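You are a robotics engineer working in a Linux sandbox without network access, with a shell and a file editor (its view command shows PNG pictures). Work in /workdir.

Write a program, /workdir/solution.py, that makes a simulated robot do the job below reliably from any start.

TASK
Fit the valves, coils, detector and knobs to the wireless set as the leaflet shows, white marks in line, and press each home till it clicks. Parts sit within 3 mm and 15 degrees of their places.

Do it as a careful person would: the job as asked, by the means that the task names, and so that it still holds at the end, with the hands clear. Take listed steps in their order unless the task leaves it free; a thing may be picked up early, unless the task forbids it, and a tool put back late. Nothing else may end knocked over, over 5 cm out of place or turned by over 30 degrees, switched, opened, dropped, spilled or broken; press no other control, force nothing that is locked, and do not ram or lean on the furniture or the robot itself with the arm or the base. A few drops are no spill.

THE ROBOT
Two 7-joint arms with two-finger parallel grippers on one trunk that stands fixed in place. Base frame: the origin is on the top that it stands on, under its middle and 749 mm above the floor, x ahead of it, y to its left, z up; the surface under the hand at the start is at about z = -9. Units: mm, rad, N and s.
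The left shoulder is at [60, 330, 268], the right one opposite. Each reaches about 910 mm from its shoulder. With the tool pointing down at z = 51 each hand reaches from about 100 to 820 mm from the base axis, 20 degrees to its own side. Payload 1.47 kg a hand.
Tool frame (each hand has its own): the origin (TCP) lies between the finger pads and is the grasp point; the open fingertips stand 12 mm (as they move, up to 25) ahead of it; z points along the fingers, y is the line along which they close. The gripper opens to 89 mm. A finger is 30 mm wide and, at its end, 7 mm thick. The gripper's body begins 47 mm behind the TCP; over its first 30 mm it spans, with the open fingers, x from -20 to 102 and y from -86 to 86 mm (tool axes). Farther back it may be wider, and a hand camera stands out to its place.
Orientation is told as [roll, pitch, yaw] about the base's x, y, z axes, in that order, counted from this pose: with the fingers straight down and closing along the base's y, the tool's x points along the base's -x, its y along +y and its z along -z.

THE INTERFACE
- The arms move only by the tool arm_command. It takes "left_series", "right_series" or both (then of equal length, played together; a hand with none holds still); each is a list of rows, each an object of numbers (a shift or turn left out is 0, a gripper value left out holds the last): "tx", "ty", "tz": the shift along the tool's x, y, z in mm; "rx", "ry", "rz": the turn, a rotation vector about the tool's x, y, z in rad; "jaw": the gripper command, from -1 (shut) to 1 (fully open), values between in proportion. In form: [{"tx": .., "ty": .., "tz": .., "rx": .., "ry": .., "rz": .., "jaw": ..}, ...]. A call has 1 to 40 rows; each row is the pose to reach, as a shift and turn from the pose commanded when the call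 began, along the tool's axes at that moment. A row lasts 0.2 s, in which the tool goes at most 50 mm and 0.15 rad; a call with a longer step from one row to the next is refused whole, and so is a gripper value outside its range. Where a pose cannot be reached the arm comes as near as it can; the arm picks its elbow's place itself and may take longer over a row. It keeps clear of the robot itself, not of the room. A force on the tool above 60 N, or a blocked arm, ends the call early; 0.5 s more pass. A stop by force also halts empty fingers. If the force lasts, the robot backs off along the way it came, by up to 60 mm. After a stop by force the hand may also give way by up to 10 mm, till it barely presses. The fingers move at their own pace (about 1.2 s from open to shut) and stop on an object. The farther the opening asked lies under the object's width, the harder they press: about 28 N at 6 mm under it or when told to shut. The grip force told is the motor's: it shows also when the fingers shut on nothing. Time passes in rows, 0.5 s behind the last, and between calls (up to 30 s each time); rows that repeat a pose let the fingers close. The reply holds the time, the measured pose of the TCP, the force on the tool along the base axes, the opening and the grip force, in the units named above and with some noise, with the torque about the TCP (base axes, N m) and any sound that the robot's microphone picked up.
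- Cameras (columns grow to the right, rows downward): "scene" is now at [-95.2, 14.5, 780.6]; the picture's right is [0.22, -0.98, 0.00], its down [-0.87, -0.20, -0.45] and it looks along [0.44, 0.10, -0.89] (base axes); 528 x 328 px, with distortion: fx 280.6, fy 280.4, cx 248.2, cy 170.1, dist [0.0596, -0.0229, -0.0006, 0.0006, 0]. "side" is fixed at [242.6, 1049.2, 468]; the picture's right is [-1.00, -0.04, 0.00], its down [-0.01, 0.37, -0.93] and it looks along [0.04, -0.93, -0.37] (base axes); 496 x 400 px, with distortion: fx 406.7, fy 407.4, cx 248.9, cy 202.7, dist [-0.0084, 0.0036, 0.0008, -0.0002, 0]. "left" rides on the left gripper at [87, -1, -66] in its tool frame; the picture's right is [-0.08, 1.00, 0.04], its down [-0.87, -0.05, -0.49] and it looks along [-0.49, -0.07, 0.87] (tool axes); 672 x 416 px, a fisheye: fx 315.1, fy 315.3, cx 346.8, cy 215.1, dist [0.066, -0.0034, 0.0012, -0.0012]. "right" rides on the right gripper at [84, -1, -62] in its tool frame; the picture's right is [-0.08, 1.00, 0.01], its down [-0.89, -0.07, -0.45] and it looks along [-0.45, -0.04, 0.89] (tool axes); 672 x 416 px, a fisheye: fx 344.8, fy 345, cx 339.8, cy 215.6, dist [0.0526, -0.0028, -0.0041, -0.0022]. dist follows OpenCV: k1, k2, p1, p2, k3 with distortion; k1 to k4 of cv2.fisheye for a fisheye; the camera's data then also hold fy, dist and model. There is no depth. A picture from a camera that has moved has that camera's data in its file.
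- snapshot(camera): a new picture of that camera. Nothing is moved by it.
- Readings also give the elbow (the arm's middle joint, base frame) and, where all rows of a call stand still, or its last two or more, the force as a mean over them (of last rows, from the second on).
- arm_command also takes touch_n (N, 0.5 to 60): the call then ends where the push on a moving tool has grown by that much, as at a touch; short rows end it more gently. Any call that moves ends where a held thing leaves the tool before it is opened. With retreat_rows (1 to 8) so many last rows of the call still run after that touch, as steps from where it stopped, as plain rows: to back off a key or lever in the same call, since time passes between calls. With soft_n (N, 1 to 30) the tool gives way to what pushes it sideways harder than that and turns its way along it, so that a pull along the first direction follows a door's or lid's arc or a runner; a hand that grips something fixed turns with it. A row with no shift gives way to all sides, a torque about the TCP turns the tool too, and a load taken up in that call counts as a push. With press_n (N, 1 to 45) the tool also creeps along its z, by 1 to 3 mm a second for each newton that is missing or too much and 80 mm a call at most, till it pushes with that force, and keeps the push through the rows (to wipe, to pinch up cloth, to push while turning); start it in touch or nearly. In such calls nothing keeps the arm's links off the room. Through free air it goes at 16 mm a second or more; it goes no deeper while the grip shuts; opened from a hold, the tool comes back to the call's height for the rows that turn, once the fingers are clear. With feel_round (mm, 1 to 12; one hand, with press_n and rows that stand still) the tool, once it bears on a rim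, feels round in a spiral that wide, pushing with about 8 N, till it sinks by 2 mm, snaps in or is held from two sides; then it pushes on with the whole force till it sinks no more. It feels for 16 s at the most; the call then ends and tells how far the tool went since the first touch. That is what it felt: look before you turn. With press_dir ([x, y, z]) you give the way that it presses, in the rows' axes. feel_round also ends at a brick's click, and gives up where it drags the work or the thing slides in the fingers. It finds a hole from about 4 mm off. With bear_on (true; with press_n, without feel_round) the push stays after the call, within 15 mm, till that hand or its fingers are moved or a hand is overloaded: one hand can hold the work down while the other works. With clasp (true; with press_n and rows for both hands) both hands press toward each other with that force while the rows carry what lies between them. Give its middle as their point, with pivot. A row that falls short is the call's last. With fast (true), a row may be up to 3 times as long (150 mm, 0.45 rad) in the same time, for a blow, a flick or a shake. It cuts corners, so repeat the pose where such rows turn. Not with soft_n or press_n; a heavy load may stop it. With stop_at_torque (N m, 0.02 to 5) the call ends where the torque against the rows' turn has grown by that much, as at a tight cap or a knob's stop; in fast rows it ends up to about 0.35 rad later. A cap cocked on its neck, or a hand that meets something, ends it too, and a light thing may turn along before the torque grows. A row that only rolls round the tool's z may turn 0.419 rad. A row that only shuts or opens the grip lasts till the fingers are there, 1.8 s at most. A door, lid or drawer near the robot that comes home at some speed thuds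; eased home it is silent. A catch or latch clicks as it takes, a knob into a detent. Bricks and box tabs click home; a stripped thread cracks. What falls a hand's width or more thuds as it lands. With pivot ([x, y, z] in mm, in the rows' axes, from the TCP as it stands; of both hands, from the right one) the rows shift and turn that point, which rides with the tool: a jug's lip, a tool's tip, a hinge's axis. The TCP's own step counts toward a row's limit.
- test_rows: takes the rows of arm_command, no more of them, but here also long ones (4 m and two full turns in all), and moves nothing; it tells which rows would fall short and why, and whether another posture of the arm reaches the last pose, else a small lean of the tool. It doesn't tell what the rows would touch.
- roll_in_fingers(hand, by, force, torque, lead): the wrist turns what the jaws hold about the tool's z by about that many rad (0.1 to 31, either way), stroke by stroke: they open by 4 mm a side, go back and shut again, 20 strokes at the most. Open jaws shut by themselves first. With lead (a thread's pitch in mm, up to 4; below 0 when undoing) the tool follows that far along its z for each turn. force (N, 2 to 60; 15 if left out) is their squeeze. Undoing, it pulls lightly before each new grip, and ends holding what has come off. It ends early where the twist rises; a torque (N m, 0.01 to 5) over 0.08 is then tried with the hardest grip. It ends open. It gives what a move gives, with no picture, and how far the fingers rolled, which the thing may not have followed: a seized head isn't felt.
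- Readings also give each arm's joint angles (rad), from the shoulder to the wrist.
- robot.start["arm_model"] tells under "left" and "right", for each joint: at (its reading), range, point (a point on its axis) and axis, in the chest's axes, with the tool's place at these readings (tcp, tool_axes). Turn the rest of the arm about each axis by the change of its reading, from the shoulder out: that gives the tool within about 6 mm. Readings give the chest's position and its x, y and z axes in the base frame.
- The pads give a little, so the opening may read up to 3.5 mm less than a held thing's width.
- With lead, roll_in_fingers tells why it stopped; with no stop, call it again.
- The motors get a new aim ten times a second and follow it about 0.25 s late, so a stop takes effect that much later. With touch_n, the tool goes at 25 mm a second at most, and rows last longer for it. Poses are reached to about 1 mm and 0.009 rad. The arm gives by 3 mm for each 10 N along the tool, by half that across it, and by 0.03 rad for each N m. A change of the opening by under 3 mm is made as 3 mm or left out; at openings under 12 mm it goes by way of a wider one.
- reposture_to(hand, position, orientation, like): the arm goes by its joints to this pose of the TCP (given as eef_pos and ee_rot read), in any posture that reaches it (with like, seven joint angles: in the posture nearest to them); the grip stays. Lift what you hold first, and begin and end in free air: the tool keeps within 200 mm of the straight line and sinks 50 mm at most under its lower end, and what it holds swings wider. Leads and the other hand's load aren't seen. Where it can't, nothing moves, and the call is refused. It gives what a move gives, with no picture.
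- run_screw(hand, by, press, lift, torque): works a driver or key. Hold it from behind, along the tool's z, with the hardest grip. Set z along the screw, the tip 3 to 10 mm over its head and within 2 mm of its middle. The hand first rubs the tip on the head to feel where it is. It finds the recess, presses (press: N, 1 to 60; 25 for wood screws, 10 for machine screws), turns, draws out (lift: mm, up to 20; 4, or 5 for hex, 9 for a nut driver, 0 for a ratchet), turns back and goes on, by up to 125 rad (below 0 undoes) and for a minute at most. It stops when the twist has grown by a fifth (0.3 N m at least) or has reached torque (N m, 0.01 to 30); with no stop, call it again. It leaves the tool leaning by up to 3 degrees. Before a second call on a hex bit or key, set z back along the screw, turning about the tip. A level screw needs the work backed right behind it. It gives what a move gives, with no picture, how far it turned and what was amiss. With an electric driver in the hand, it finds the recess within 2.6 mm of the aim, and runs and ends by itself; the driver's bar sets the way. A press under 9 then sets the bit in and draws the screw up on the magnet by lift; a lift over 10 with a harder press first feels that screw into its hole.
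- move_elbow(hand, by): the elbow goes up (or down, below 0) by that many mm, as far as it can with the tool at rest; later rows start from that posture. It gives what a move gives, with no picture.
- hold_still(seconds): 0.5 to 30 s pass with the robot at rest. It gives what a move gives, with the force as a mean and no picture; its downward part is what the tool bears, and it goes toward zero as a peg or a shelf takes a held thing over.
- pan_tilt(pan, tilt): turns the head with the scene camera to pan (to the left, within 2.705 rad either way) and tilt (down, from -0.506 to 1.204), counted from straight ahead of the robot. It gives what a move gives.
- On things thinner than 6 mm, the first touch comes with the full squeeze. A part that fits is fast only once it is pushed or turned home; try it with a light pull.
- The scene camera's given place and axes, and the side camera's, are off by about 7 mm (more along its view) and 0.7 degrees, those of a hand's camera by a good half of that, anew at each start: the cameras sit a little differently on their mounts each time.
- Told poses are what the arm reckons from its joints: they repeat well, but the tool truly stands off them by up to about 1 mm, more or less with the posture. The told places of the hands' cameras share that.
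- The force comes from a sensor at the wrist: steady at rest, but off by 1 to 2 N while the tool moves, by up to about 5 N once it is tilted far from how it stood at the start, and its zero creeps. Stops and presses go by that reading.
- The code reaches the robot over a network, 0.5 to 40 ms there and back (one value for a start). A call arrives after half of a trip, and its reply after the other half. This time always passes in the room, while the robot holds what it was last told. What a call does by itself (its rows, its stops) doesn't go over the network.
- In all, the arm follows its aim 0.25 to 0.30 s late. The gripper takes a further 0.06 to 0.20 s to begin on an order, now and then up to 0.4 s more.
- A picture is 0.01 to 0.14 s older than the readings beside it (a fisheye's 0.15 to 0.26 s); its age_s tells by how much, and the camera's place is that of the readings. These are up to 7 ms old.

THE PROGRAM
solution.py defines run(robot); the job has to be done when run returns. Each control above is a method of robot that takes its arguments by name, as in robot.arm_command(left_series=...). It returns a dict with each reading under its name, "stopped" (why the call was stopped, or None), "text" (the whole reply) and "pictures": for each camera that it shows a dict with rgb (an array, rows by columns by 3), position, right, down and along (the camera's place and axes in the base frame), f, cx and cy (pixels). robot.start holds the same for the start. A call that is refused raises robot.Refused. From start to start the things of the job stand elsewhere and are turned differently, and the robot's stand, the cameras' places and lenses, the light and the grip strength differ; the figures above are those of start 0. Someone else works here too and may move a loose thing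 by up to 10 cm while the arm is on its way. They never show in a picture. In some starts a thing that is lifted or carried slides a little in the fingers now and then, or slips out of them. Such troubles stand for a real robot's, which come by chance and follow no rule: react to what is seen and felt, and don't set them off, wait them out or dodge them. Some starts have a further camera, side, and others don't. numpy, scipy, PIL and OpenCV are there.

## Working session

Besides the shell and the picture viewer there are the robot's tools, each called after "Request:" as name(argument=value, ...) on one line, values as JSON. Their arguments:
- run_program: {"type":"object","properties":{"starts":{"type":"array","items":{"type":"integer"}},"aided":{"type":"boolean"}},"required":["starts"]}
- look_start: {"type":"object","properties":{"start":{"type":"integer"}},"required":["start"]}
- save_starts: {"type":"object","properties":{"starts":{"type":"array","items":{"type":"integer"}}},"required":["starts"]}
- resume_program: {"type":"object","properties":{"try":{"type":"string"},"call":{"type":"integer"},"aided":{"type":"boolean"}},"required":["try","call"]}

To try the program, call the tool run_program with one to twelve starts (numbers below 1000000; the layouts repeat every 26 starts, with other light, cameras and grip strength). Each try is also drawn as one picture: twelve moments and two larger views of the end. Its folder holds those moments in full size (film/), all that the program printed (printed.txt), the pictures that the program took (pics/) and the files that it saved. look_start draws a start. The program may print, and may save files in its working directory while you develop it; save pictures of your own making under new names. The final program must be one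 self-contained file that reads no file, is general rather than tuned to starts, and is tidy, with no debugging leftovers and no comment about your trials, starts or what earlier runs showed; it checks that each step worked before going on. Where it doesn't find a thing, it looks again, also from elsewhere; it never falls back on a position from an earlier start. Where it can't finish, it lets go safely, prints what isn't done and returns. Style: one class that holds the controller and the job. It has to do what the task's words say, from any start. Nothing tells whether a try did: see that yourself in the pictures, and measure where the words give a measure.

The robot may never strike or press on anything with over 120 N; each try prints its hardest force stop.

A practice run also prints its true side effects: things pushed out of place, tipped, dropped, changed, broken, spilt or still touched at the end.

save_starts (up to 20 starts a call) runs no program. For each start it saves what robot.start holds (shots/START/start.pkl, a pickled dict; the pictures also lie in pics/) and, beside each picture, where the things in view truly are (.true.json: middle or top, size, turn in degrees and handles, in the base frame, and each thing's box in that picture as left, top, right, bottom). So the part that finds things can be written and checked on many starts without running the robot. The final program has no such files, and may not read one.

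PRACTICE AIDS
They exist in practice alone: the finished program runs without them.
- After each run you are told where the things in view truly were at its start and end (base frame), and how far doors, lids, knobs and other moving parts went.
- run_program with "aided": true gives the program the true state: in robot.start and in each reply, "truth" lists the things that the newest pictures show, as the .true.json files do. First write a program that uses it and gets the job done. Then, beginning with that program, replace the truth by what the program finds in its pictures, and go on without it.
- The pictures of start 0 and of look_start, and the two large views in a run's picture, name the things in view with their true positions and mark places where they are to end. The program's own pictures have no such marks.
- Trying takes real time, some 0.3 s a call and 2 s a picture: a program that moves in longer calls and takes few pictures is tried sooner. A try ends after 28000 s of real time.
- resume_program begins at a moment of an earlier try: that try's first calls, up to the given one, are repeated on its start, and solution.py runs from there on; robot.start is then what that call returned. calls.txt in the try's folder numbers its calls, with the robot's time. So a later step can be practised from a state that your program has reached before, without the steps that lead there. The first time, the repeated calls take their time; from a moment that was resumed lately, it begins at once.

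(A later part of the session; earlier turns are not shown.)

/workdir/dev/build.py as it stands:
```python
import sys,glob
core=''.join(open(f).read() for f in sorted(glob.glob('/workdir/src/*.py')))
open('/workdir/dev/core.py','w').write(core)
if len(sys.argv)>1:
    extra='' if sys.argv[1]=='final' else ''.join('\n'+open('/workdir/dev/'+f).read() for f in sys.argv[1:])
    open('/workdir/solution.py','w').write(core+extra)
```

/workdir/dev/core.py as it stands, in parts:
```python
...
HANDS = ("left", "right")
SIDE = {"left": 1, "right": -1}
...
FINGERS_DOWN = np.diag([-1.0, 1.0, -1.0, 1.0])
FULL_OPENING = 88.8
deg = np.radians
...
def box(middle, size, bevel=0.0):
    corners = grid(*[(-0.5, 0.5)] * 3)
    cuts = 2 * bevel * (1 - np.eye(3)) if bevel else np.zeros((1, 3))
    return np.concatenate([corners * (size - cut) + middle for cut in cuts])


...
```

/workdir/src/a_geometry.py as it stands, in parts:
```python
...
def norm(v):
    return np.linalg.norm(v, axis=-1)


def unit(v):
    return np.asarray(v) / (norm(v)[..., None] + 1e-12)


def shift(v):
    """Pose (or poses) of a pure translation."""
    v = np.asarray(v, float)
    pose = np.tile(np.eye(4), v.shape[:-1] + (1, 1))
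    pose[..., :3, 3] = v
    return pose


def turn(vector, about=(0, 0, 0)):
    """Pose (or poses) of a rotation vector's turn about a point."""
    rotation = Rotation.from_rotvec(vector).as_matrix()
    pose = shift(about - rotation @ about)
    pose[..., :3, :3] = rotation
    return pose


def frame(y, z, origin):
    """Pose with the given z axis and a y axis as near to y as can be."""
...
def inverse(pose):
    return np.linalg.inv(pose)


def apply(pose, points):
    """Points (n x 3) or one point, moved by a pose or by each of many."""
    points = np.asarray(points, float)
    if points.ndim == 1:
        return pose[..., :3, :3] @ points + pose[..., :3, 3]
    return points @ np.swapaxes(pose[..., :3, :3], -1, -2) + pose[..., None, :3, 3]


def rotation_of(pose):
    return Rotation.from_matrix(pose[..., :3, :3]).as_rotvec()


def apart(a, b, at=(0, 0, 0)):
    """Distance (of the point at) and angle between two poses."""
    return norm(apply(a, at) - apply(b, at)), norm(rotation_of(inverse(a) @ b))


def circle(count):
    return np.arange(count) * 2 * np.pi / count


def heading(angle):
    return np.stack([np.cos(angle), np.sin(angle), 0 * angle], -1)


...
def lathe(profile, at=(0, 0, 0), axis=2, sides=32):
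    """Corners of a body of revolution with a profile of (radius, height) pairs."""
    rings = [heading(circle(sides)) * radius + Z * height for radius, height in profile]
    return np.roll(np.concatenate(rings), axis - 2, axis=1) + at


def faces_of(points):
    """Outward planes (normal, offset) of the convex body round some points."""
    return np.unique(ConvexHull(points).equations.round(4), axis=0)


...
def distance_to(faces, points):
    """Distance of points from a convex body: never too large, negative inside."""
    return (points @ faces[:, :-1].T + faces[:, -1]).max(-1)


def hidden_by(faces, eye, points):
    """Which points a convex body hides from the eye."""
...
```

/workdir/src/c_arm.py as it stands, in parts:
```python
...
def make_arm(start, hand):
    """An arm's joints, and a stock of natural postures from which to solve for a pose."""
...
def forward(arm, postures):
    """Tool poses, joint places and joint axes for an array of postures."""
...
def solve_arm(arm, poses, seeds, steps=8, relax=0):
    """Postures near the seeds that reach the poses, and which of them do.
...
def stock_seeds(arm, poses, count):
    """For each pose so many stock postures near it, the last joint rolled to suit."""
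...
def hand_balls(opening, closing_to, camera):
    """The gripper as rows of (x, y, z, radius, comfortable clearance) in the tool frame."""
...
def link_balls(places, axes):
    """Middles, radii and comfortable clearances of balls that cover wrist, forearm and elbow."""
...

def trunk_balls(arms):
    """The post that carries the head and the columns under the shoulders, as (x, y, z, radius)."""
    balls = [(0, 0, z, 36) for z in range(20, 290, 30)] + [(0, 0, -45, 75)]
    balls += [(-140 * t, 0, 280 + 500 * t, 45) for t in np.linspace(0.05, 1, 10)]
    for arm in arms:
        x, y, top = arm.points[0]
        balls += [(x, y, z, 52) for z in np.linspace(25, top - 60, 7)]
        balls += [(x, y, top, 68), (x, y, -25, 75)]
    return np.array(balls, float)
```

View /workdir/v/a.png

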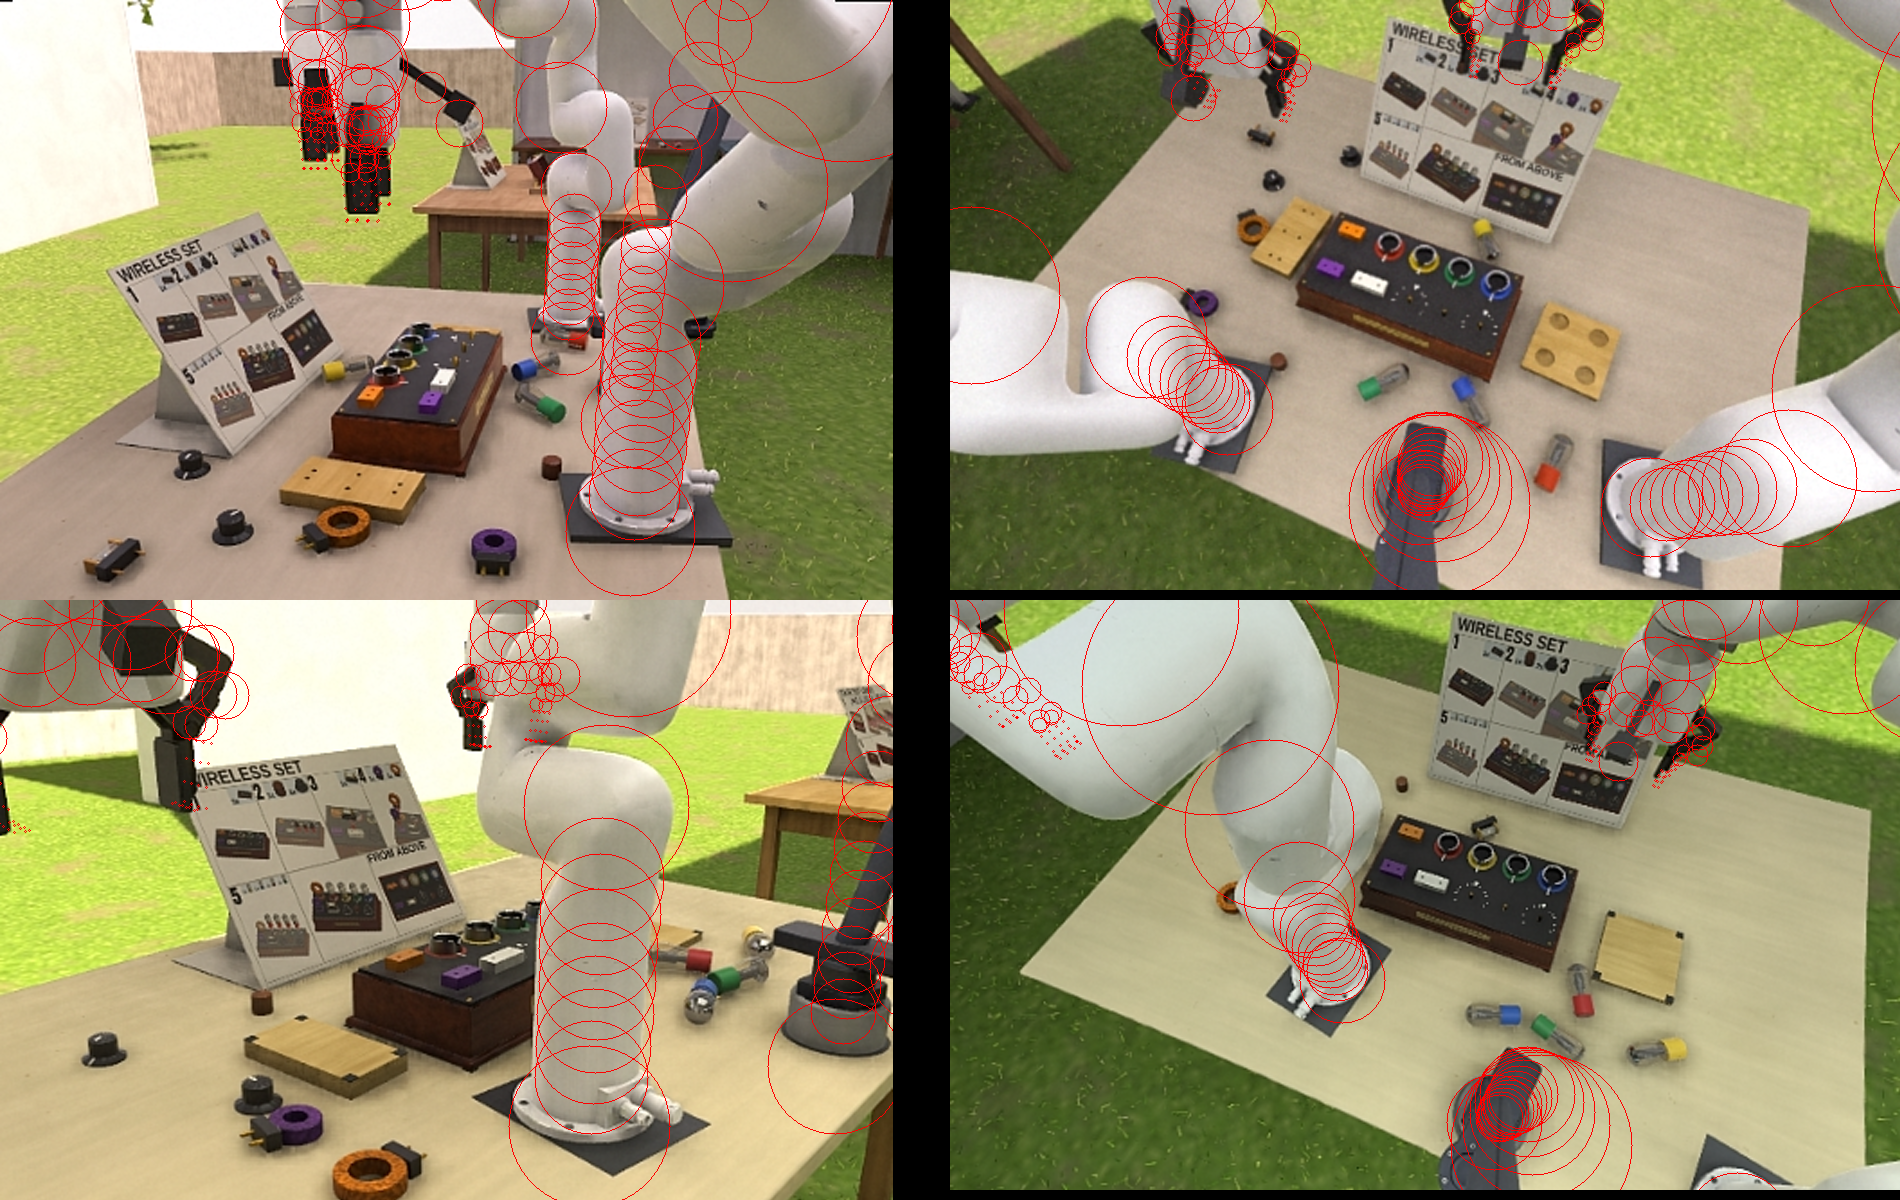

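```bash
cd /workdir; python3 - <<'E'
s=open('src/c_arm.py').read()
s=s[:s.index('def trunk_balls')]
s+='''def obstacle(name, points):
    return Record(name=name, points=points, faces=faces_of(points),
                  low=points.min(0), high=points.max(0))


def capsule(a, b, radius):
    ball = box(0, np.full(3, 2.0 * radius), 0.59 * radius)
    return np.r_[ball + a, ball + b]


def trunk_obstacles(arms, pan):
    """The post that carries the head, and the columns under the shoulders."""
    post = [lathe([(58, -12), (58, 50)], sides=12), lathe([(38, 50), (38, 100)], sides=12),
            box((15, 0, 112), (130, 46, 34)), capsule((-10, 0, 140), (-140, 0, 780), 32)]
    found = [obstacle("post", apply(turn(pan * Z), points)) for points in post]
    for hand, arm in arms.items():
        shoulder = arm.points[0]
        foot = shoulder * [1, 1, 0]
        found += [obstacle(hand, points) for points in (
            box(foot - 10 * Z, (142, 142, 20)), lathe([(65, 0), (65, 14)], foot, sides=12),
            lathe([(52, 0), (52, shoulder[2])], foot, sides=12), capsule(shoulder, shoulder, 62))]
    return found


def crowding(middles, radii, comfort, obstacles, margin):
    """A cost for how near each row of balls comes to the obstacles; infinite within margin."""
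    slack = np.full(middles.shape[:2], np.inf)
    reach = (radii + comfort + margin)[:, None]
    low, high = middles - reach, middles + reach
    row_low, row_high = low.min(1), high.max(1)
    for thing in obstacles:
        rows = np.flatnonzero(((row_low < thing.high) & (row_high > thing.low)).all(1))
        row, ball = np.nonzero(((low[rows] < thing.high) & (high[rows] > thing.low)).all(2))
        near = rows[row], ball
        slack[near] = np.minimum(slack[near], distance_to(thing.faces, middles[near]) - radii[ball])
    cost = (np.clip(1 - slack / comfort, 0, 1) ** 2).max(1)
    return np.where(slack.min(1) < margin, np.inf, 4 * cost)


'''
open('src/c_arm.py','w').write(s)
E
cat > src/e_motion.py <<'E'
class WirelessSetJob:
    """The controller and the job. A step that fails raises RuntimeError."""

    def __init__(self, robot):
        self.robot = robot
        self.reading = robot.start
        self.arms = {hand: make_arm(robot.start, hand) for hand in HANDS}
        self.aim = {hand: self.tool(hand) for hand in HANDS}
        self.told_mount = {hand: inverse(self.tool(hand)) @ camera_pose(self.picture(hand))
                           for hand in HANDS}
        self.mount = dict(self.told_mount)
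        self.balance = {hand: np.ones(3) for hand in HANDS}
        self.random = np.random.default_rng(1)
        self.table = -5.0
        self.scale = 1.0
        self.deck = None
        self.furniture = []
        self.parts = []
        self.views = []
        self.held = None
        self.clicks = 0

    # ------------------------------------------------------------ readings and calls

    def tool(self, hand):
        pose = shift(self.reading[hand + "_eef_pos"])
        pose[:3, :3] = Rotation.from_euler("xyz", self.reading[hand + "_ee_rot"]).as_matrix()
        return pose @ FINGERS_DOWN

    def posture(self, hand):
        return np.array(self.reading[hand + "_joint angles"])

    def opening(self, hand):
        return float(np.clip(self.reading[hand + "_gripper_width"], 0, FULL_OPENING))

    def picture(self, camera):
        return self.robot.snapshot(camera=camera)["pictures"][camera]

    def call(self, control, **arguments):
        """Uses a control and keeps its readings; returns why it stopped early, if it did."""
        self.reading = getattr(self.robot, control)(**arguments)
        self.clicks += any("click" in line for line in self.reading["text"].splitlines()
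                           if line.startswith("sound"))
        return self.reading["stopped"]

    def rows_to(self, hand, pose, step=40.0):
        change = inverse(self.aim[hand]) @ pose
        whole = np.r_[change[:3, 3], rotation_of(change)]
        count = int(min(max(norm(whole[:3]) / step, norm(whole[3:]) / 0.12), 34)) + 1
        return [dict(zip(("tx", "ty", "tz", "rx", "ry", "rz"), (whole * (i + 1) / count).tolist()))
                for i in range(count)]

    def in_reach(self, hand, pose):
        verdict = self.robot.test_rows(**{hand + "_series": self.rows_to(hand, pose, 15)})
        return "fall short" not in verdict["text"]

    def move(self, hand, pose, step=40.0, rest=0, **options):
        """Moves the tool along a straight line; returns why it stopped early, if it did."""
        rows = self.rows_to(hand, pose, step)
        stopped = self.call("arm_command", **{hand + "_series": rows + rows[-1:] * rest}, **options)
        distance, angle = apart(self.tool(hand), pose)
        strayed = stopped or "press_n" in options or distance > 3 or angle > 0.03
        self.aim[hand] = self.tool(hand) if strayed else pose
        return stopped

    def rise(self, hand, height, **options):
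        return self.move(hand, shift(height * Z) @ self.aim[hand], **options)

    def set_jaw(self, hand, opening):
        jaw = float(np.clip(2 * opening / FULL_OPENING - 1, -1, 1))
        if self.call("arm_command", **{hand + "_series": [{"jaw": jaw}] * 2}):
            self.aim[hand] = self.tool(hand)

    # ------------------------------------------------------------ keeping clear

    def obstacles(self, hand, without=None):
        """All that this hand has to keep clear of while the other arm is parked."""
        other = HANDS[hand == "left"]
        places = forward(self.arms[other], PARKED[None])[1][0]
        found = trunk_obstacles(self.arms, self.reading["head pan, tilt"][0])
        found.append(obstacle(other, capsule(places[1] + 40 * Z, places[3], 80)))
        found += self.furniture
        return found + [obstacle(part.name, apply(part.pose, part.hull)) for part in self.parts
                        if part.pose is not None and part is not without]

    def hand_cost(self, poses, balls, obstacles, margin=1.0):
        middles = apply(poses, balls[:, :3])
        cost = crowding(middles, balls[:, 3], balls[:, 4], obstacles, margin)
        lowest = (middles[..., 2] - 1.1 * balls[:, 3]).min(1)
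        return np.where(lowest < self.table + margin, np.inf, cost)

    def arm_cost(self, hand, postures, obstacles, margin=1.0):
        """A cost for awkward postures; infinite where the links would touch something."""
        arm = self.arms[hand]
        tool, places, axes = forward(arm, postures)
        middles, radii, comfort = link_balls(places, axes)
        own = [thing for thing in obstacles if thing.name == hand]
        rest = [thing for thing in obstacles if thing.name != hand]
        cost = crowding(middles, radii, comfort, rest, margin)
        cost += crowding(middles[:, :4], radii[:4] - 8, comfort[:4], own, 0)
        camera = (tool @ self.mount[hand])[:, None, :3, 3]
        cost[(norm(middles - camera) - radii).min(1) < 25] = np.inf
        cost[(middles[..., 2] - radii).min(1) < self.table + 10] = np.inf
        room = np.minimum(postures - arm.limits[0], arm.limits[1] - postures)
        cost += 2 * (np.clip(1 - room / 0.2, 0, 1) ** 2).sum(1)
        cost += 3 * np.clip(0.9 - postures[:, 3], 0, 1) + 0.3 * postures[:, 2] ** 2
        return cost + 0.1 * postures[:, 4] ** 2

    def reach(self, hand, poses, balls, obstacles, above=0.0, margin=1.0):
        """For each pose a cost, and the posture that high above it from which to go down."""
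        cost = self.hand_cost(poses, balls, obstacles, margin)
        postures = np.zeros((len(poses), 7))
        free = np.flatnonzero(np.isfinite(cost))
        if len(free):
            arm, tries = self.arms[hand], 3
            low = np.repeat(poses[free], tries, 0)
            found, good = solve_arm(arm, low, stock_seeds(arm, poses[free], tries), 10, 6)
            extra = np.where(good, self.arm_cost(hand, found, obstacles, margin), np.inf)
            best = extra.reshape(-1, tries).argmin(1) + tries * np.arange(len(free))
            found, extra = found[best], extra[best]
            if above:
                high = shift(above * Z) @ poses[free]
                found, good = solve_arm(arm, high, found, 4)
                extra = np.maximum(extra, self.arm_cost(hand, found, obstacles, margin))
                extra[~good | np.isinf(self.hand_cost(high, balls, obstacles, margin))] = np.inf
            cost[free] += extra
            postures[free] = found
        return cost, postures

    def balls_now(self, hand):
        """The gripper as it is now, with what it holds."""
        balls = hand_balls(self.opening(hand), self.opening(hand), self.mount[hand])
        if self.held and self.held.hand == hand:
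            load = apply(self.held.grip, self.held.part.hull)
            balls = np.r_[balls, np.c_[load, np.tile([0, 5], (len(load), 1))]]
        return balls

    # ------------------------------------------------------------ travelling

    def way_is_free(self, hand, a, b, balls, obstacles):
        count = int(max(abs(b - a) * [40, 40, 30, 30, 20, 20, 8])) + 3
        postures = np.linspace(a, b, count)
        poses = forward(self.arms[hand], postures)[0]
        return (np.isfinite(self.hand_cost(poses, balls, obstacles, 14)).all()
                and np.isfinite(self.arm_cost(hand, postures, obstacles, 6)).all())

    def routes(self, hand, goal):
        """Yields free routes to a posture, each as a height to rise and postures to pass."""
        arm, balls, obstacles = self.arms[hand], self.balls_now(hand), self.obstacles(hand)
        heights = (0, 40, 90, 150, 220, 300)
        ends = []
        for posture in self.posture(hand), goal:
            ladder, pose = [posture], forward(arm, posture[None])[0]
            for height in heights[1:]:
                raised = shift(height * Z) @ pose
                found, good = solve_arm(arm, raised, ladder[-1:], 5)
                if not good[0] or raised[0, 2, 3] > 520:
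                    break
                ladder.append(found[0])
            ends.append(ladder)
        pairs = sorted(itertools.product(*(range(len(ladder)) for ladder in ends)), key=sum)
        for i, j in pairs:
            if self.way_is_free(hand, ends[0][i], ends[1][j], balls, obstacles):
                yield heights[i], [ends[1][j]]
        for spread in np.linspace(0.1, 0.8, 250):
            i, j = pairs[self.random.integers(len(pairs))]
            via = (ends[0][i] + ends[1][j]) / 2
            via[1:6] += self.random.random() * (PARKED - via)[1:6]
            via = np.clip(via + self.random.normal(0, spread, 7) / 2, *(arm.limits + [[0.1], [-0.1]]))
            if all(self.way_is_free(hand, end, via, balls, obstacles)
                   for end in (ends[0][i], ends[1][j])):
                yield heights[i], [via, ends[1][j]]

    def swing(self, hand, goal):
        """Goes to a posture by the joints, in hops in which the tool goes nearly straight."""
        postures = np.linspace(self.posture(hand), goal, 13)
        poses = forward(self.arms[hand], postures)[0]
        path = poses[:, :3, 3]
        bulge = norm(path - np.linspace(path[0], path[-1], 13)).max()
        if bulge > 130 or path[:, 2].min() < path[[0, -1], 2].min() - 30:
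            self.swing(hand, postures[6])
        angles = Rotation.from_matrix((poses[-1] @ FINGERS_DOWN)[:3, :3]).as_euler("xyz")
        stopped = self.call("reposture_to", hand=hand, position=path[-1].tolist(),
                            orientation=angles.tolist(), like=goal.tolist())
        self.aim[hand] = poses[-1]
        if stopped or apart(self.tool(hand), poses[-1])[0] > 8:
            self.aim[hand] = self.tool(hand)
            raise RuntimeError(f"the {hand} arm stopped on its way: {stopped}")

    def travel(self, hand, goal):
        """Brings an arm to a posture through free air."""
        if abs(goal - PARKED)[:6].max() > 0:
            self.park(HANDS[hand == "left"])
        pose = forward(self.arms[hand], goal[None])[0][0]
        for refusals in range(5):
            route = next(itertools.islice(self.routes(hand, goal), 2 * refusals, None), None)
            if route is None:
                break
            if route[0]:
                self.rise(hand, route[0])
            try:
                for posture in route[1]:
                    self.swing(hand, posture)
            except self.robot.Refused:
                continue
            if route[1][-1] is not goal:
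                self.move(hand, pose, step=30)
            if apart(self.tool(hand), pose)[0] < 8:
                return
            break
        raise RuntimeError(f"the {hand} arm finds no way to its goal")

    def park(self, hand):
        now = self.posture(hand)
        if abs(now - PARKED)[:6].max() > 0.35:
            self.travel(hand, np.r_[PARKED[:6], np.clip(now[6], -2.8, 2.8)])

    def viewpoints(self, hand, target, ways, distance, rolls=circle(8)):
        """Costs and postures for seeing a target along each way, the picture turned by each roll."""
        ways, downs = np.repeat(unit(ways), len(rolls), 0), np.tile(heading(rolls), (len(ways), 1))
        cameras = frame(downs, ways, target - distance * ways) @ turn(deg(-8) * X)
        cost, postures = self.reach(hand, cameras @ inverse(self.mount[hand]), self.balls_now(hand),
                                    self.obstacles(hand), margin=15)
        for thing in self.obstacles(hand):
            if distance_to(thing.faces, target) > 5:
                cost[hidden_by(thing.faces, target, cameras[:, :3, 3])] = np.inf
        return cost + 0.4 * abs(postures - self.posture(hand)).max(1), postures

E
cat > src/d_const.py <<'E'
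PARKED = np.array([-1.45, -0.25, 0.0, 1.8, 0.0, 1.6, 0.0])


def camera_pose(picture):
    return frame(picture["down"], picture["along"], picture["position"])


E
cat > dev/proxy.py <<'E'
import pickle as _pk, time as _tm, sys as _sys
np.set_printoptions(precision=2,suppress=True,linewidth=200)
class Proxy:
    def __init__(s,r,verbose=True):
        s._r=r; s.start=r.start; s.Refused=r.Refused; s._f=open('calls.pk','wb'); s.n=0; s.v=verbose; s._put('start',{},r.start); s._cpu=_tm.process_time(); s.t0=_tm.time()
    def _put(s,n,kw,r):
        if isinstance(r,dict):
            r=dict(r); r['pictures']={c:dict(p,rgb=cv2.imencode('.png',p['rgb'])[1]) for c,p in r.get('pictures',{}).items()}
        _pk.dump((n,kw,r),s._f); s._f.flush()
    def __getattr__(s,n):
        def f(**kw):
            cpu=_tm.process_time()-s._cpu; s.n+=1
            who='/'.join([x for x in (_sys._getframe(i).f_code.co_name for i in range(5,0,-1)) if x not in('call','<module>','_run_code','run','picture','_run_module_as_main')][-3:])
            try: r=getattr(s._r,n)(**kw)
            except s.Refused as e:
                s._put(n,kw,str(e)); print(f'  #{s.n} {who} REFUSED {e}'); s._cpu=_tm.process_time(); raise
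            s._put(n,kw,r)
            h=kw.get('hand') or ('left' if 'left_series' in kw else 'right')
            o={k:v for k,v in kw.items() if not k.endswith('series') and k not in('hand','position','orientation','like','press_dir')}
            if n=='test_rows':
                if 'short' in r['text']: print(f'  #{s.n} {who}',r['text'][:300])
            elif n=='snapshot': print(f'  #{s.n} {who} snap {kw["camera"]} cpu {cpu:.1f}')
            elif s.v:
                ex=[l for l in r['text'].splitlines() if not l.startswith(('left_','right_','time_s','chest','head pan','left joints','right joints'))]
                print(f"  #{s.n} {who} {h[0]} t{r['time_s']} p{r[h+'_eef_pos']} F{r[h+'_contact_force']} w{r[h+'_gripper_width']} g{r[h+'_gripper_force']} {o or ''} {' | '.join(ex)}"+(f' cpu {cpu:.1f}' if cpu>.5 else ''))
            s._cpu=_tm.process_time()
            return r
        return f
E
cat > dev/x_survey.py <<'E'
def run(robot):
    j=WirelessSetJob(Proxy(robot))
    j.furniture=[obstacle('unknown',box((900,0,0),(1400,2400,2*285)))]
    for h in HANDS:
        if j.tool(h)[2,3]<340: j.rise(h,350-j.tool(h)[2,3])
    for h in HANDS:
        for x,y,roll in SURVEY:
            target=np.array([x,y*SIDE[h],0.]); sh=j.arms[h].points[0]*[1,1,0]
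            d=norm(target-sh); eye=sh+unit(target-sh)*np.clip(d,300,560)+440*Z
            eye[0]=max(eye[0],190)
            cost,q=j.viewpoints(h,target,[target-eye],norm(target-eye),SIDE[h]*deg(roll+np.array([0,-30,30,-60,60])))
            cost=cost+[0,1,1,2,2]
            print(h,x,y,roll,cost,q[cost.argmin()])
            if np.isinf(cost.min()): continue
            try: j.travel(h,q[cost.argmin()])
            except RuntimeError as e: print(e); continue
            j.call('hold_still',seconds=0.5); j.picture(h)
        j.park(h)
    j.picture('scene')
SURVEY=[(130,540,90),(430,500,180),(760,380,0),(760,60,90),(450,220,0),(420,-30,-90),(250,200,90),(110,100,180)]
E
python3 dev/build.py proxy.py x_survey.py; python3 - <<'E'
import pickle
for s in range(26):
    d=pickle.load(open(f'/workdir/shots/{s}/start.pkl','rb')); print(s,d['left_eef_pos'],d['right_eef_pos'],d['left_ee_rot'][2],d['right_ee_rot'][2],end=' | ')
E
```

```text
0 [352.7, 300.0, 346.4] [462.6, -7.8, 358.3] 0.0 0.0 | 1 [350.6, 302.0, 366.0] [462.1, -15.2, 300.1] 0.0 -0.002 | 2 [68.4, 730.2, 369.2] [462.7, 1.3, 284.2] 0.0 0.0 | 3 [356.6, 162.0, 346.7] [378.9, -98.9, 302.8] 0.0 0.0 | 4 [68.3, 730.6, 320.9] [457.8, 73.1, 279.2] 0.0 0.0 | 5 [387.6, 253.4, 325.9] [433.6, -330.3, 326.1] -0.002 -0.002 | 6 [398.2, 236.5, 324.7] [377.4, -104.2, 364.0] 0.002 -0.001 | 7 [418.1, 486.1, 257.4] [492.3, -11.9, 272.2] 0.0 0.0 | 8 [68.6, 730.3, 371.2] [389.9, 40.4, 276.0] 0.0 -0.004 | 9 [68.1, 730.2, 281.7] [391.8, 17.9, 363.0] 0.001 -0.002 | 10 [380.7, 90.3, 356.0] [403.2, -326.2, 365.2] 0.0 0.002 | 11 [316.5, 49.8, 370.6] [390.0, -249.4, 298.5] 0.0 0.0 | 12 [371.0, 126.2, 334.5] [335.5, -201.8, 346.6] 0.0 0.002 | 13 [385.4, 256.4, 288.2] [361.0, -151.3, 314.4] 0.0 0.002 | 14 [442.9, 477.7, 285.3] [389.4, -38.5, 282.4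] 0.0 0.002 | 15 [343.6, 310.5, 335.1] [461.8, -31.0, 277.2] 0.0 0.0 | 16 [68.0, 729.9, 292.2] [462.2, 20.0, 261.7] 0.002 0.0 | 17 [319.6, -26.8, 371.3] [218.4, -698.0, 309.6] 0.0 -0.002 | 18 [346.7, 181.8, 360.8] [377.4, -104.4, 342.6] -0.004 0.0 | 19 [426.2, 180.3, 260.9] [436.6, -153.9, 278.4] -0.002 0.0 | 20 [343.4, 187.3, 351.8] [369.4, -127.7, 321.6] 0.0 0.002 | 21 [313.8, 234.0, 372.6] [380.1, -93.8, 343.5] 0.002 0.002 | 22 [388.3, -50.5, 296.9] [356.9, -479.1, 370.2] 0.0 0.0 | 23 [360.2, 152.8, 361.1] [429.0, -173.1, 270.3] -0.002 0.0 | 24 [369.8, 129.1, 321.8] [343.6, -187.7, 365.9] 0.0 0.0 | 25 [319.4, 226.5, 366.6] [381.6, -87.9, 286.5] 0.0 0.0 | 
```

Request:
run_program(starts=[3,10], aided=true)

```text
start 3: the program ran to its end; ended at 95 s after 58 calls; force stops 0; side effects: none; picture: runs/008_start3/film.png
truly, at the start (base frame, mm): wireless set middle [296.0, -15.0, 39.0], turned -80.0 degrees; green valve middle [542.0, -218.0, 16.0], turned -87.0 degrees; red valve middle [234.0, -334.0, 16.0], turned 146.0 degrees; blue valve middle [429.0, -440.0, 16.0], turned -124.0 degrees; yellow valve middle [501.0, -287.0, 16.0], turned 94.0 degrees; orange coil middle [420.0, 205.0, 8.0], turned 161.0 degrees; purple coil middle [423.0, 415.0, 8.0], turned -87.0 degrees; crystal detector middle [426.0, 59.0, 8.0], turned 78.0 degrees; tuning knob middle [62.0, 84.0, 11.0], turned 99.0 degrees; small knob middle [341.0, 334.0, 11.0], turned -127.0 degrees; tuning knob middle [226.0, 351.0, 11.0], turned 177.0 degrees; coil block middle [294.0, 235.0, 38.0], turned 98.0 degrees; leaflet middle [617.0, 54.0, 127.0], turned -77.0 degrees; valve block middle [359.0, -309.0, 6.0], turned -76.0 degrees
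truly, at the end (base frame, mm): wireless set middle [296.0, -15.0, 39.0], turned -80.0 degrees; green valve middle [542.0, -218.0, 16.0], turned -87.0 degrees; red valve middle [234.0, -334.0, 16.0], turned 146.0 degrees; blue valve middle [429.0, -440.0, 16.0], turned -124.0 degrees; yellow valve middle [501.0, -287.0, 16.0], turned 94.0 degrees; orange coil middle [420.0, 205.0, 8.0], turned 161.0 degrees; purple coil middle [423.0, 415.0, 8.0], turned -87.0 degrees; crystal detector middle [426.0, 59.0, 8.0], turned 78.0 degrees; tuning knob middle [62.0, 84.0, 11.0], turned 99.0 degrees; small knob middle [341.0, 334.0, 11.0], turned -127.0 degrees; tuning knob middle [226.0, 351.0, 11.0], turned 177.0 degrees
g0.0  
right 130 540 90 [0.17  inf 1.12 4.07 2.33] [-1.22  0.05 -0.07  1.66  0.13  2.01 -2.78]
  #32 travel/swing/f r t51.5 p[186.9, -653.0, 339.9] F[0.0, 0.6, 0.2] w88.8 g0.1  
  #33 f r t52.5 p[186.5, -653.2, 339.7] F[0.0, 0.0, -0.1] w88.8 g0.0 {'seconds': 0.5} 
  #34 f snap right cpu 0.0
right 430 500 180 [0.8  1.64 2.69 2.38 3.48] [-1.45 -0.88  0.53  2.4   0.76  1.3  -1.13]
  #35 travel/swing/f r t55.1 p[375.3, -510.0, 347.6] F[-0.2, -0.5, -0.5] w88.8 g0.1  
  #36 f r t56.1 p[375.5, -510.1, 348.1] F[-0.1, -0.5, -0.3] w88.8 g0.0 {'seconds': 0.5} 
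  #37 f snap right cpu 0.0
right 760 380 0 [ inf  inf  inf 4.26  inf] [-0.    0.53  0.28  1.   -0.5   1.68  2.36]
  #38 travel/swing/f r t60.9 p[663.9, -319.6, 357.1] F[-0.2, -0.2, -0.2] w88.8 g0.0  
  #39 f r t61.9 p[663.9, -319.4, 357.2] F[-0.3, -0.2, -0.3] w88.8 g0.1 {'seconds': 0.5} 
  #40 f snap right cpu 0.0
right 760 60 90 [2.32 2.89 2.63 4.54 3.03] [ 1.82 -0.31 -1.55  1.92  0.26  0.7  -1.63]
  #41 travel/swing/f r t67.1 p[628.4, -169.8, 352.1] F[-0.1, -0.3, -0.3] w88.8 g0.0  
  #42 f r t68.1 p[628.3, -169.7, 352.1] F[0.0, -0.3, -0.4] w88.8 g0.0 {'seconds': 0.5} 
  #43 f snap right cpu 0.0
right 450 220 0 [0.78 2.86 1.92 3.67 2.93] [-0.05  0.33  0.3   1.26  0.08  1.95 -2.85]
  #44 travel/swing/f r t71.0 p[504.8, -210.8, 347.8] F[-0.2, 0.0, -0.1] w88.8 g0.1  
  #45 f r t72.0 p[504.8, -210.3, 348.2] F[-0.3, -0.1, 0.0] w88.8 g0.0 {'seconds': 0.5} 
  #46 f snap right cpu 0.0
right 420 -30 -90 [ inf 2.99  inf 3.87  inf] [ 1.22  0.4  -0.22  1.2  -0.27  1.82  2.04]
  #47 travel/swing/f r t78.3 p[384.1, 72.9, 348.2] F[-0.4, 0.0, -0.5] w88.8 g0.0  
  #48 f r t79.3 p[384.3, 72.9, 348.3] F[-0.4, -0.1, -0.5] w88.8 g0.0 {'seconds': 0.5} 
  #49 f snap right cpu 0.0
right 250 200 90 [1.46 2.64 2.1  3.76 2.73] [-0.11 -0.75  0.13  2.34  0.42  1.61 -1.54]
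  #50 travel/swing/f r t84.1 p[306.4, -223.0, 352.6] F[0.0, 0.1, 0.0] w88.8 g0.0  
  #51 f r t85.1 p[306.4, -222.9, 352.9] F[0.0, 0.1, 0.0] w88.8 g0.0 {'seconds': 0.5} 
  #52 f snap right cpu 0.0
right 110 100 180 [1.91 1.9  2.46 2.41 3.63] [ 0.91 -0.87  0.34  2.33  0.06  1.55  0.63]
  #53 travel/swing/f r t88.4 p[131.7, -84.8, 363.6] F[-0.5, -0.3, 0.0] w88.8 g0.0  
  #54 f r t89.4 p[131.9, -84.8, 363.6] F[-0.4, -0.3, -0.1] w88.8 g0.0 {'seconds': 0.5} 
  #55 f snap right cpu 0.0
  #56 swing/swing/f r t91.7 p[377.0, -351.8, 399.7] F[-0.2, 0.1, -0.5] w88.8 g0.1  
  #57 travel/swing/f r t94.5 p[108.5, -719.7, 402.1] F[0.2, 0.1, -0.4] w88.8 g0.0  
  #58 f snap scene cpu 0.0

start 10: the program ran to its end; ended at 91 s after 59 calls; force stops 0; side effects: none; picture: runs/008_start10/film.png
truly, at the start (base frame, mm): wireless set middle [518.0, -201.0, 37.0], turned -134.0 degrees; green valve middle [879.0, 99.0, 11.0], turned 97.0 degrees; red valve middle [769.0, -182.0, 11.0], turned 110.0 degrees; blue valve middle [913.0, -238.0, 11.0], turned -147.0 degrees; yellow valve middle [696.0, 76.0, 11.0], turned -163.0 degrees; orange coil middle [546.0, 104.0, 3.0], turned 85.0 degrees; purple coil middle [235.0, -162.0, 3.0], turned 35.0 degrees; crystal detector middle [213.0, -52.0, 3.0], turned 170.0 degrees; tuning knob middle [132.0, -227.0, 6.0], turned 58.0 degrees; small knob middle [165.0, 163.0, 6.0], turned 7.0 degrees; tuning knob middle [154.0, 73.0, 6.0], turned -21.0 degrees; coil block middle [309.0, 4.0, 4.0], turned -4.0 degrees; leaflet middle [668.0, 259.0, 128.0], turned -2.0 degrees
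truly, at the end (base frame, mm): wireless set middle [518.0, -201.0, 37.0], turned -134.0 degrees; green valve middle [879.0, 99.0, 11.0], turned 97.0 degrees; red valve middle [769.0, -182.0, 11.0], turned 110.0 degrees; blue valve middle [913.0, -238.0, 11.0], turned -147.0 degrees; yellow valve middle [696.0, 76.0, 11.0], turned -163.0 degrees; orange coil middle [546.0, 104.0, 3.0], turned 85.0 degrees; purple coil middle [235.0, -162.0, 3.0], turned 35.0 degrees; crystal detector middle [213.0, -52.0, 3.0], turned 170.0 degrees; tuning knob middle [132.0, -227.0, 6.0], turned 58.0 degrees; small knob middle [165.0, 163.0, 6.0], turned 7.0 degrees; tuning knob middle [154.0, 73.0, 6.0], turned -21.0 degrees
0.1] F[0.0, -1.3, 1.0] w88.9 g0.1  
  #32 f r t47.4 p[173.4, -650.0, 339.8] F[0.0, -1.4, 0.7] w88.9 g0.1 {'seconds': 0.5} 
  #33 f snap right cpu 0.0
right 430 500 180 [0.89 1.63 2.71 2.38 3.74] [-0.32 -0.71 -0.27  2.43  0.16  1.06 -0.66]
  #34 travel/swing/f r t50.6 p[378.4, -497.3, 345.4] F[0.9, -0.4, 0.8] w88.9 g0.0  
  #35 f r t51.6 p[378.4, -497.5, 345.4] F[1.0, -0.4, 0.8] w88.9 g0.0 {'seconds': 0.5} 
  #36 f snap right cpu 0.0
right 760 380 0 [ inf  inf  inf 3.32  inf] [ 0.43  0.44 -0.35  1.21 -0.34  1.43  2.25]
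  #37 travel/swing/f r t55.7 p[673.8, -327.7, 357.5] F[0.0, 0.7, 0.0] w88.9 g0.1  
  #38 f r t56.7 p[673.5, -327.9, 357.4] F[0.1, 0.7, 0.1] w88.9 g0.1 {'seconds': 0.5} 
  #39 f snap right cpu 0.0
right 760 60 90 [1.76 2.88 2.75  inf 3.22] [ 0.4   0.1  -0.32  1.76  0.71  1.07 -1.94]
  #40 travel/swing/f r t62.2 p[617.8, -166.3, 345.8] F[0.7, -1.4, 1.2] w88.9 g0.1  
  #41 f r t63.2 p[617.9, -166.3, 345.8] F[0.8, -1.5, 1.2] w88.9 g0.0 {'seconds': 0.5} 
  #42 f snap right cpu 0.0
right 450 220 0 [0.47 3.11 1.37 3.81 2.3 ] [-0.09  0.4   0.45  1.19 -0.1   2.05 -2.85]
  #43 travel/swing/f r t65.3 p[501.4, -222.3, 386.0] F[-0.6, 0.1, -0.2] w88.9 g0.0  
  #44 travel/move/f r t66.2 p[501.4, -222.6, 345.9] F[-0.5, 0.1, 0.1] w88.9 g0.0  
  #45 f r t67.3 p[501.4, -222.5, 345.6] F[-0.6, 0.1, -0.3] w88.9 g0.1 {'seconds': 0.5} 
  #46 f snap right cpu 0.0
right 420 -30 -90 [ inf 2.99  inf 3.86  inf] [ 1.29  0.29 -0.26  1.38 -0.37  1.63  2.04]
  #47 travel/swing/f r t73.5 p[396.2, 76.3, 385.7] F[0.6, 0.5, 0.3] w88.9 g0.1  
  #48 travel/move/f r t74.4 p[396.4, 76.2, 346.1] F[0.4, 0.4, 0.4] w88.9 g0.1  
  #49 f r t75.5 p[396.3, 76.3, 345.9] F[0.6, 0.6, 0.2] w88.9 g0.1 {'seconds': 0.5} 
  #50 f snap right cpu 0.0
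right 250 200 90 [1.48 2.6  2.07 3.78 2.79] [-0.1  -0.66  0.11  2.28  0.44  1.74 -1.59]
  #51 travel/swing/f r t80.3 p[293.5, -221.0, 351.7] F[-0.2, -0.8, 0.6] w88.9 g0.1  
  #52 f r t81.3 p[293.6, -220.9, 351.8] F[0.0, -0.8, 0.4] w88.9 g0.0 {'seconds': 0.5} 
  #53 f snap right cpu 0.0
right 110 100 180 [1.18  inf 2.45 2.52 3.64] [ 0.9  -0.72  0.45  2.24  0.01  1.52  1.2 ]
  #54 travel/swing/f r t85.2 p[122.2, -46.3, 357.2] F[0.5, 0.0, 0.4] w88.9 g0.1  
  #55 f r t86.3 p[122.4, -46.2, 357.2] F[0.3, 0.0, 0.5] w88.9 g0.2 {'seconds': 0.5} 
  #56 f snap right cpu 0.0
  #57 swing/swing/f r t88.5 p[397.2, -341.0, 393.2] F[-0.2, 0.4, 0.0] w88.9 g0.1  
  #58 travel/swing/f r t91.4 p[108.4, -720.7, 402.4] F[-0.2, 0.1, 0.1] w88.9 g0.1  
  #59 f snap scene cpu 0.0
```

```bash
cd /workdir; ls runs; grep -v "snap\|seconds" runs/*_start10/printed.txt | cut -c1-150 | head -50
```

```text
003_start15
004_start15
005_start15
007_start15
008_start10
008_start3
left 130 540 90 [0.83  inf 1.79 4.06 3.21] [-1.24  0.06 -0.07  1.67  0.12  2.02 -2.83]
  #3 travel/swing/f r t4.2 p[107.5, -720.6, 402.2] F[0.2, -0.3, 0.1] w88.9 g0.1  
  #4 swing/swing/f l t6.1 p[416.1, 439.6, 338.5] F[-0.4, 0.2, 0.2] w88.9 g0.1  
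  #5 travel/swing/f l t8.1 p[176.4, 655.2, 336.6] F[0.1, 0.2, -0.4] w88.9 g0.2  
left 430 500 180 [0.81 1.65 2.71 2.38 4.05] [-1.44 -0.92  0.53  2.43  0.78  1.31 -1.16]
  #8 travel/swing/f l t11.8 p[372.8, 500.8, 343.3] F[0.0, 0.4, -0.2] w88.9 g0.1  
left 760 380 0 [ inf  inf  inf  inf 3.59] [-0.15  0.54 -0.28  1.    0.56  1.62 -2.51]
  #11 travel/swing/f l t16.1 p[674.4, 421.7, 358.3] F[-0.1, 0.6, -0.3] w88.9 g0.0  
left 760 60 90 [1.48 1.27 1.7  2.73 2.93] [ 0.24  0.23 -0.17  1.54  0.63  1.18 -2.29]
  #14 travel/swing/f l t18.5 p[645.2, 164.6, 355.7] F[0.3, 0.5, -0.5] w88.9 g0.0  
left 450 220 0 [0.42 3.1  1.31 3.93 2.27] [-0.08  0.35  0.32  1.26  0.07  1.96 -2.89]
  #17 travel/swing/f l t22.0 p[506.3, 219.2, 344.2] F[-0.2, -0.1, 0.1] w88.9 g0.1  
left 420 -30 -90 [ inf 3.11  inf 3.88  inf] [ 0.99  0.43  0.1   1.15 -0.39  1.85  2.08]
  #20 travel/swing/f l t29.4 p[391.1, -78.5, 344.4] F[0.3, -0.2, -0.1] w88.9 g0.1  
left 250 200 90 [1.48 2.66 2.12 3.79 2.69] [-0.11 -0.79  0.11  2.36  0.43  1.63 -1.58]
  #23 travel/swing/f l t35.3 p[296.2, 225.9, 350.7] F[0.3, 0.4, -0.2] w88.9 g0.1  
left 110 100 180 [ inf 1.92  inf 4.45 3.58] [ 0.92 -0.87  0.36  2.34  0.06  1.52  0.63]
  #26 travel/swing/f l t39.5 p[124.5, 77.9, 359.6] F[0.2, 0.4, 0.0] w88.9 g0.0  
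  #29 swing/swing/f l t42.8 p[379.8, 346.1, 398.2] F[0.1, 0.0, 0.3] w88.9 g0.0  
  #30 travel/swing/f l t45.0 p[106.9, 720.6, 402.1] F[0.1, 0.1, -0.1] w88.9 g0.0  
right 130 540 90 [0.2  4.46 1.17 4.08 2.46] [-1.28  0.1   0.04  1.62  0.01  2.09 -2.81]
  #31 travel/swing/f r t46.4 p[174.4, -650.1, 340.1] F[0.0, -1.3, 1.0] w88.9 g0.1  
right 430 500 180 [0.89 1.63 2.71 2.38 3.74] [-0.32 -0.71 -0.27  2.43  0.16  1.06 -0.66]
  #34 travel/swing/f r t50.6 p[378.4, -497.3, 345.4] F[0.9, -0.4, 0.8] w88.9 g0.0  
right 760 380 0 [ inf  inf  inf 3.32  inf] [ 0.43  0.44 -0.35  1.21 -0.34  1.43  2.25]
  #37 travel/swing/f r t55.7 p[673.8, -327.7, 357.5] F[0.0, 0.7, 0.0] w88.9 g0.1  
right 760 60 90 [1.76 2.88 2.75  inf 3.22] [ 0.4   0.1  -0.32  1.76  0.71  1.07 -1.94]
  #40 travel/swing/f r t62.2 p[617.8, -166.3, 345.8] F[0.7, -1.4, 1.2] w88.9 g0.1  
right 450 220 0 [0.47 3.11 1.37 3.81 2.3 ] [-0.09  0.4   0.45  1.19 -0.1   2.05 -2.85]
  #43 travel/swing/f r t65.3 p[501.4, -222.3, 386.0] F[-0.6, 0.1, -0.2] w88.9 g0.0  
  #44 travel/move/f r t66.2 p[501.4, -222.6, 345.9] F[-0.5, 0.1, 0.1] w88.9 g0.0  
right 420 -30 -90 [ inf 2.99  inf 3.86  inf] [ 1.29  0.29 -0.26  1.38 -0.37  1.63  2.04]
  #47 travel/swing/f r t73.5 p[396.2, 76.3, 385.7] F[0.6, 0.5, 0.3] w88.9 g0.1  
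  #48 travel/move/f r t74.4 p[396.4, 76.2, 346.1] F[0.4, 0.4, 0.4] w88.9 g0.1  
right 250 200 90 [1.48 2.6  2.07 3.78 2.79] [-0.1  -0.66  0.11  2.28  0.44  1.74 -1.59]
  #51 travel/swing/f r t80.3 p[293.5, -221.0, 351.7] F[-0.2, -0.8, 0.6] w88.9 g0.1  
right 110 100 180 [1.18  inf 2.45 2.52 3.64] [ 0.9  -0.72  0.45  2.24  0.01  1.52  1.2 ]
  #54 travel/swing/f r t85.2 p[122.2, -46.3, 357.2] F[0.5, 0.0, 0.4] w88.9 g0.1  
  #57 swing/swing/f r t88.5 p[397.2, -341.0, 393.2] F[-0.2, 0.4, 0.0] w88.9 g0.1  
  #58 travel/swing/f r t91.4 p[108.4, -720.7, 402.4] F[-0.2, 0.1, 0.1] w88.9 g0.1  
```

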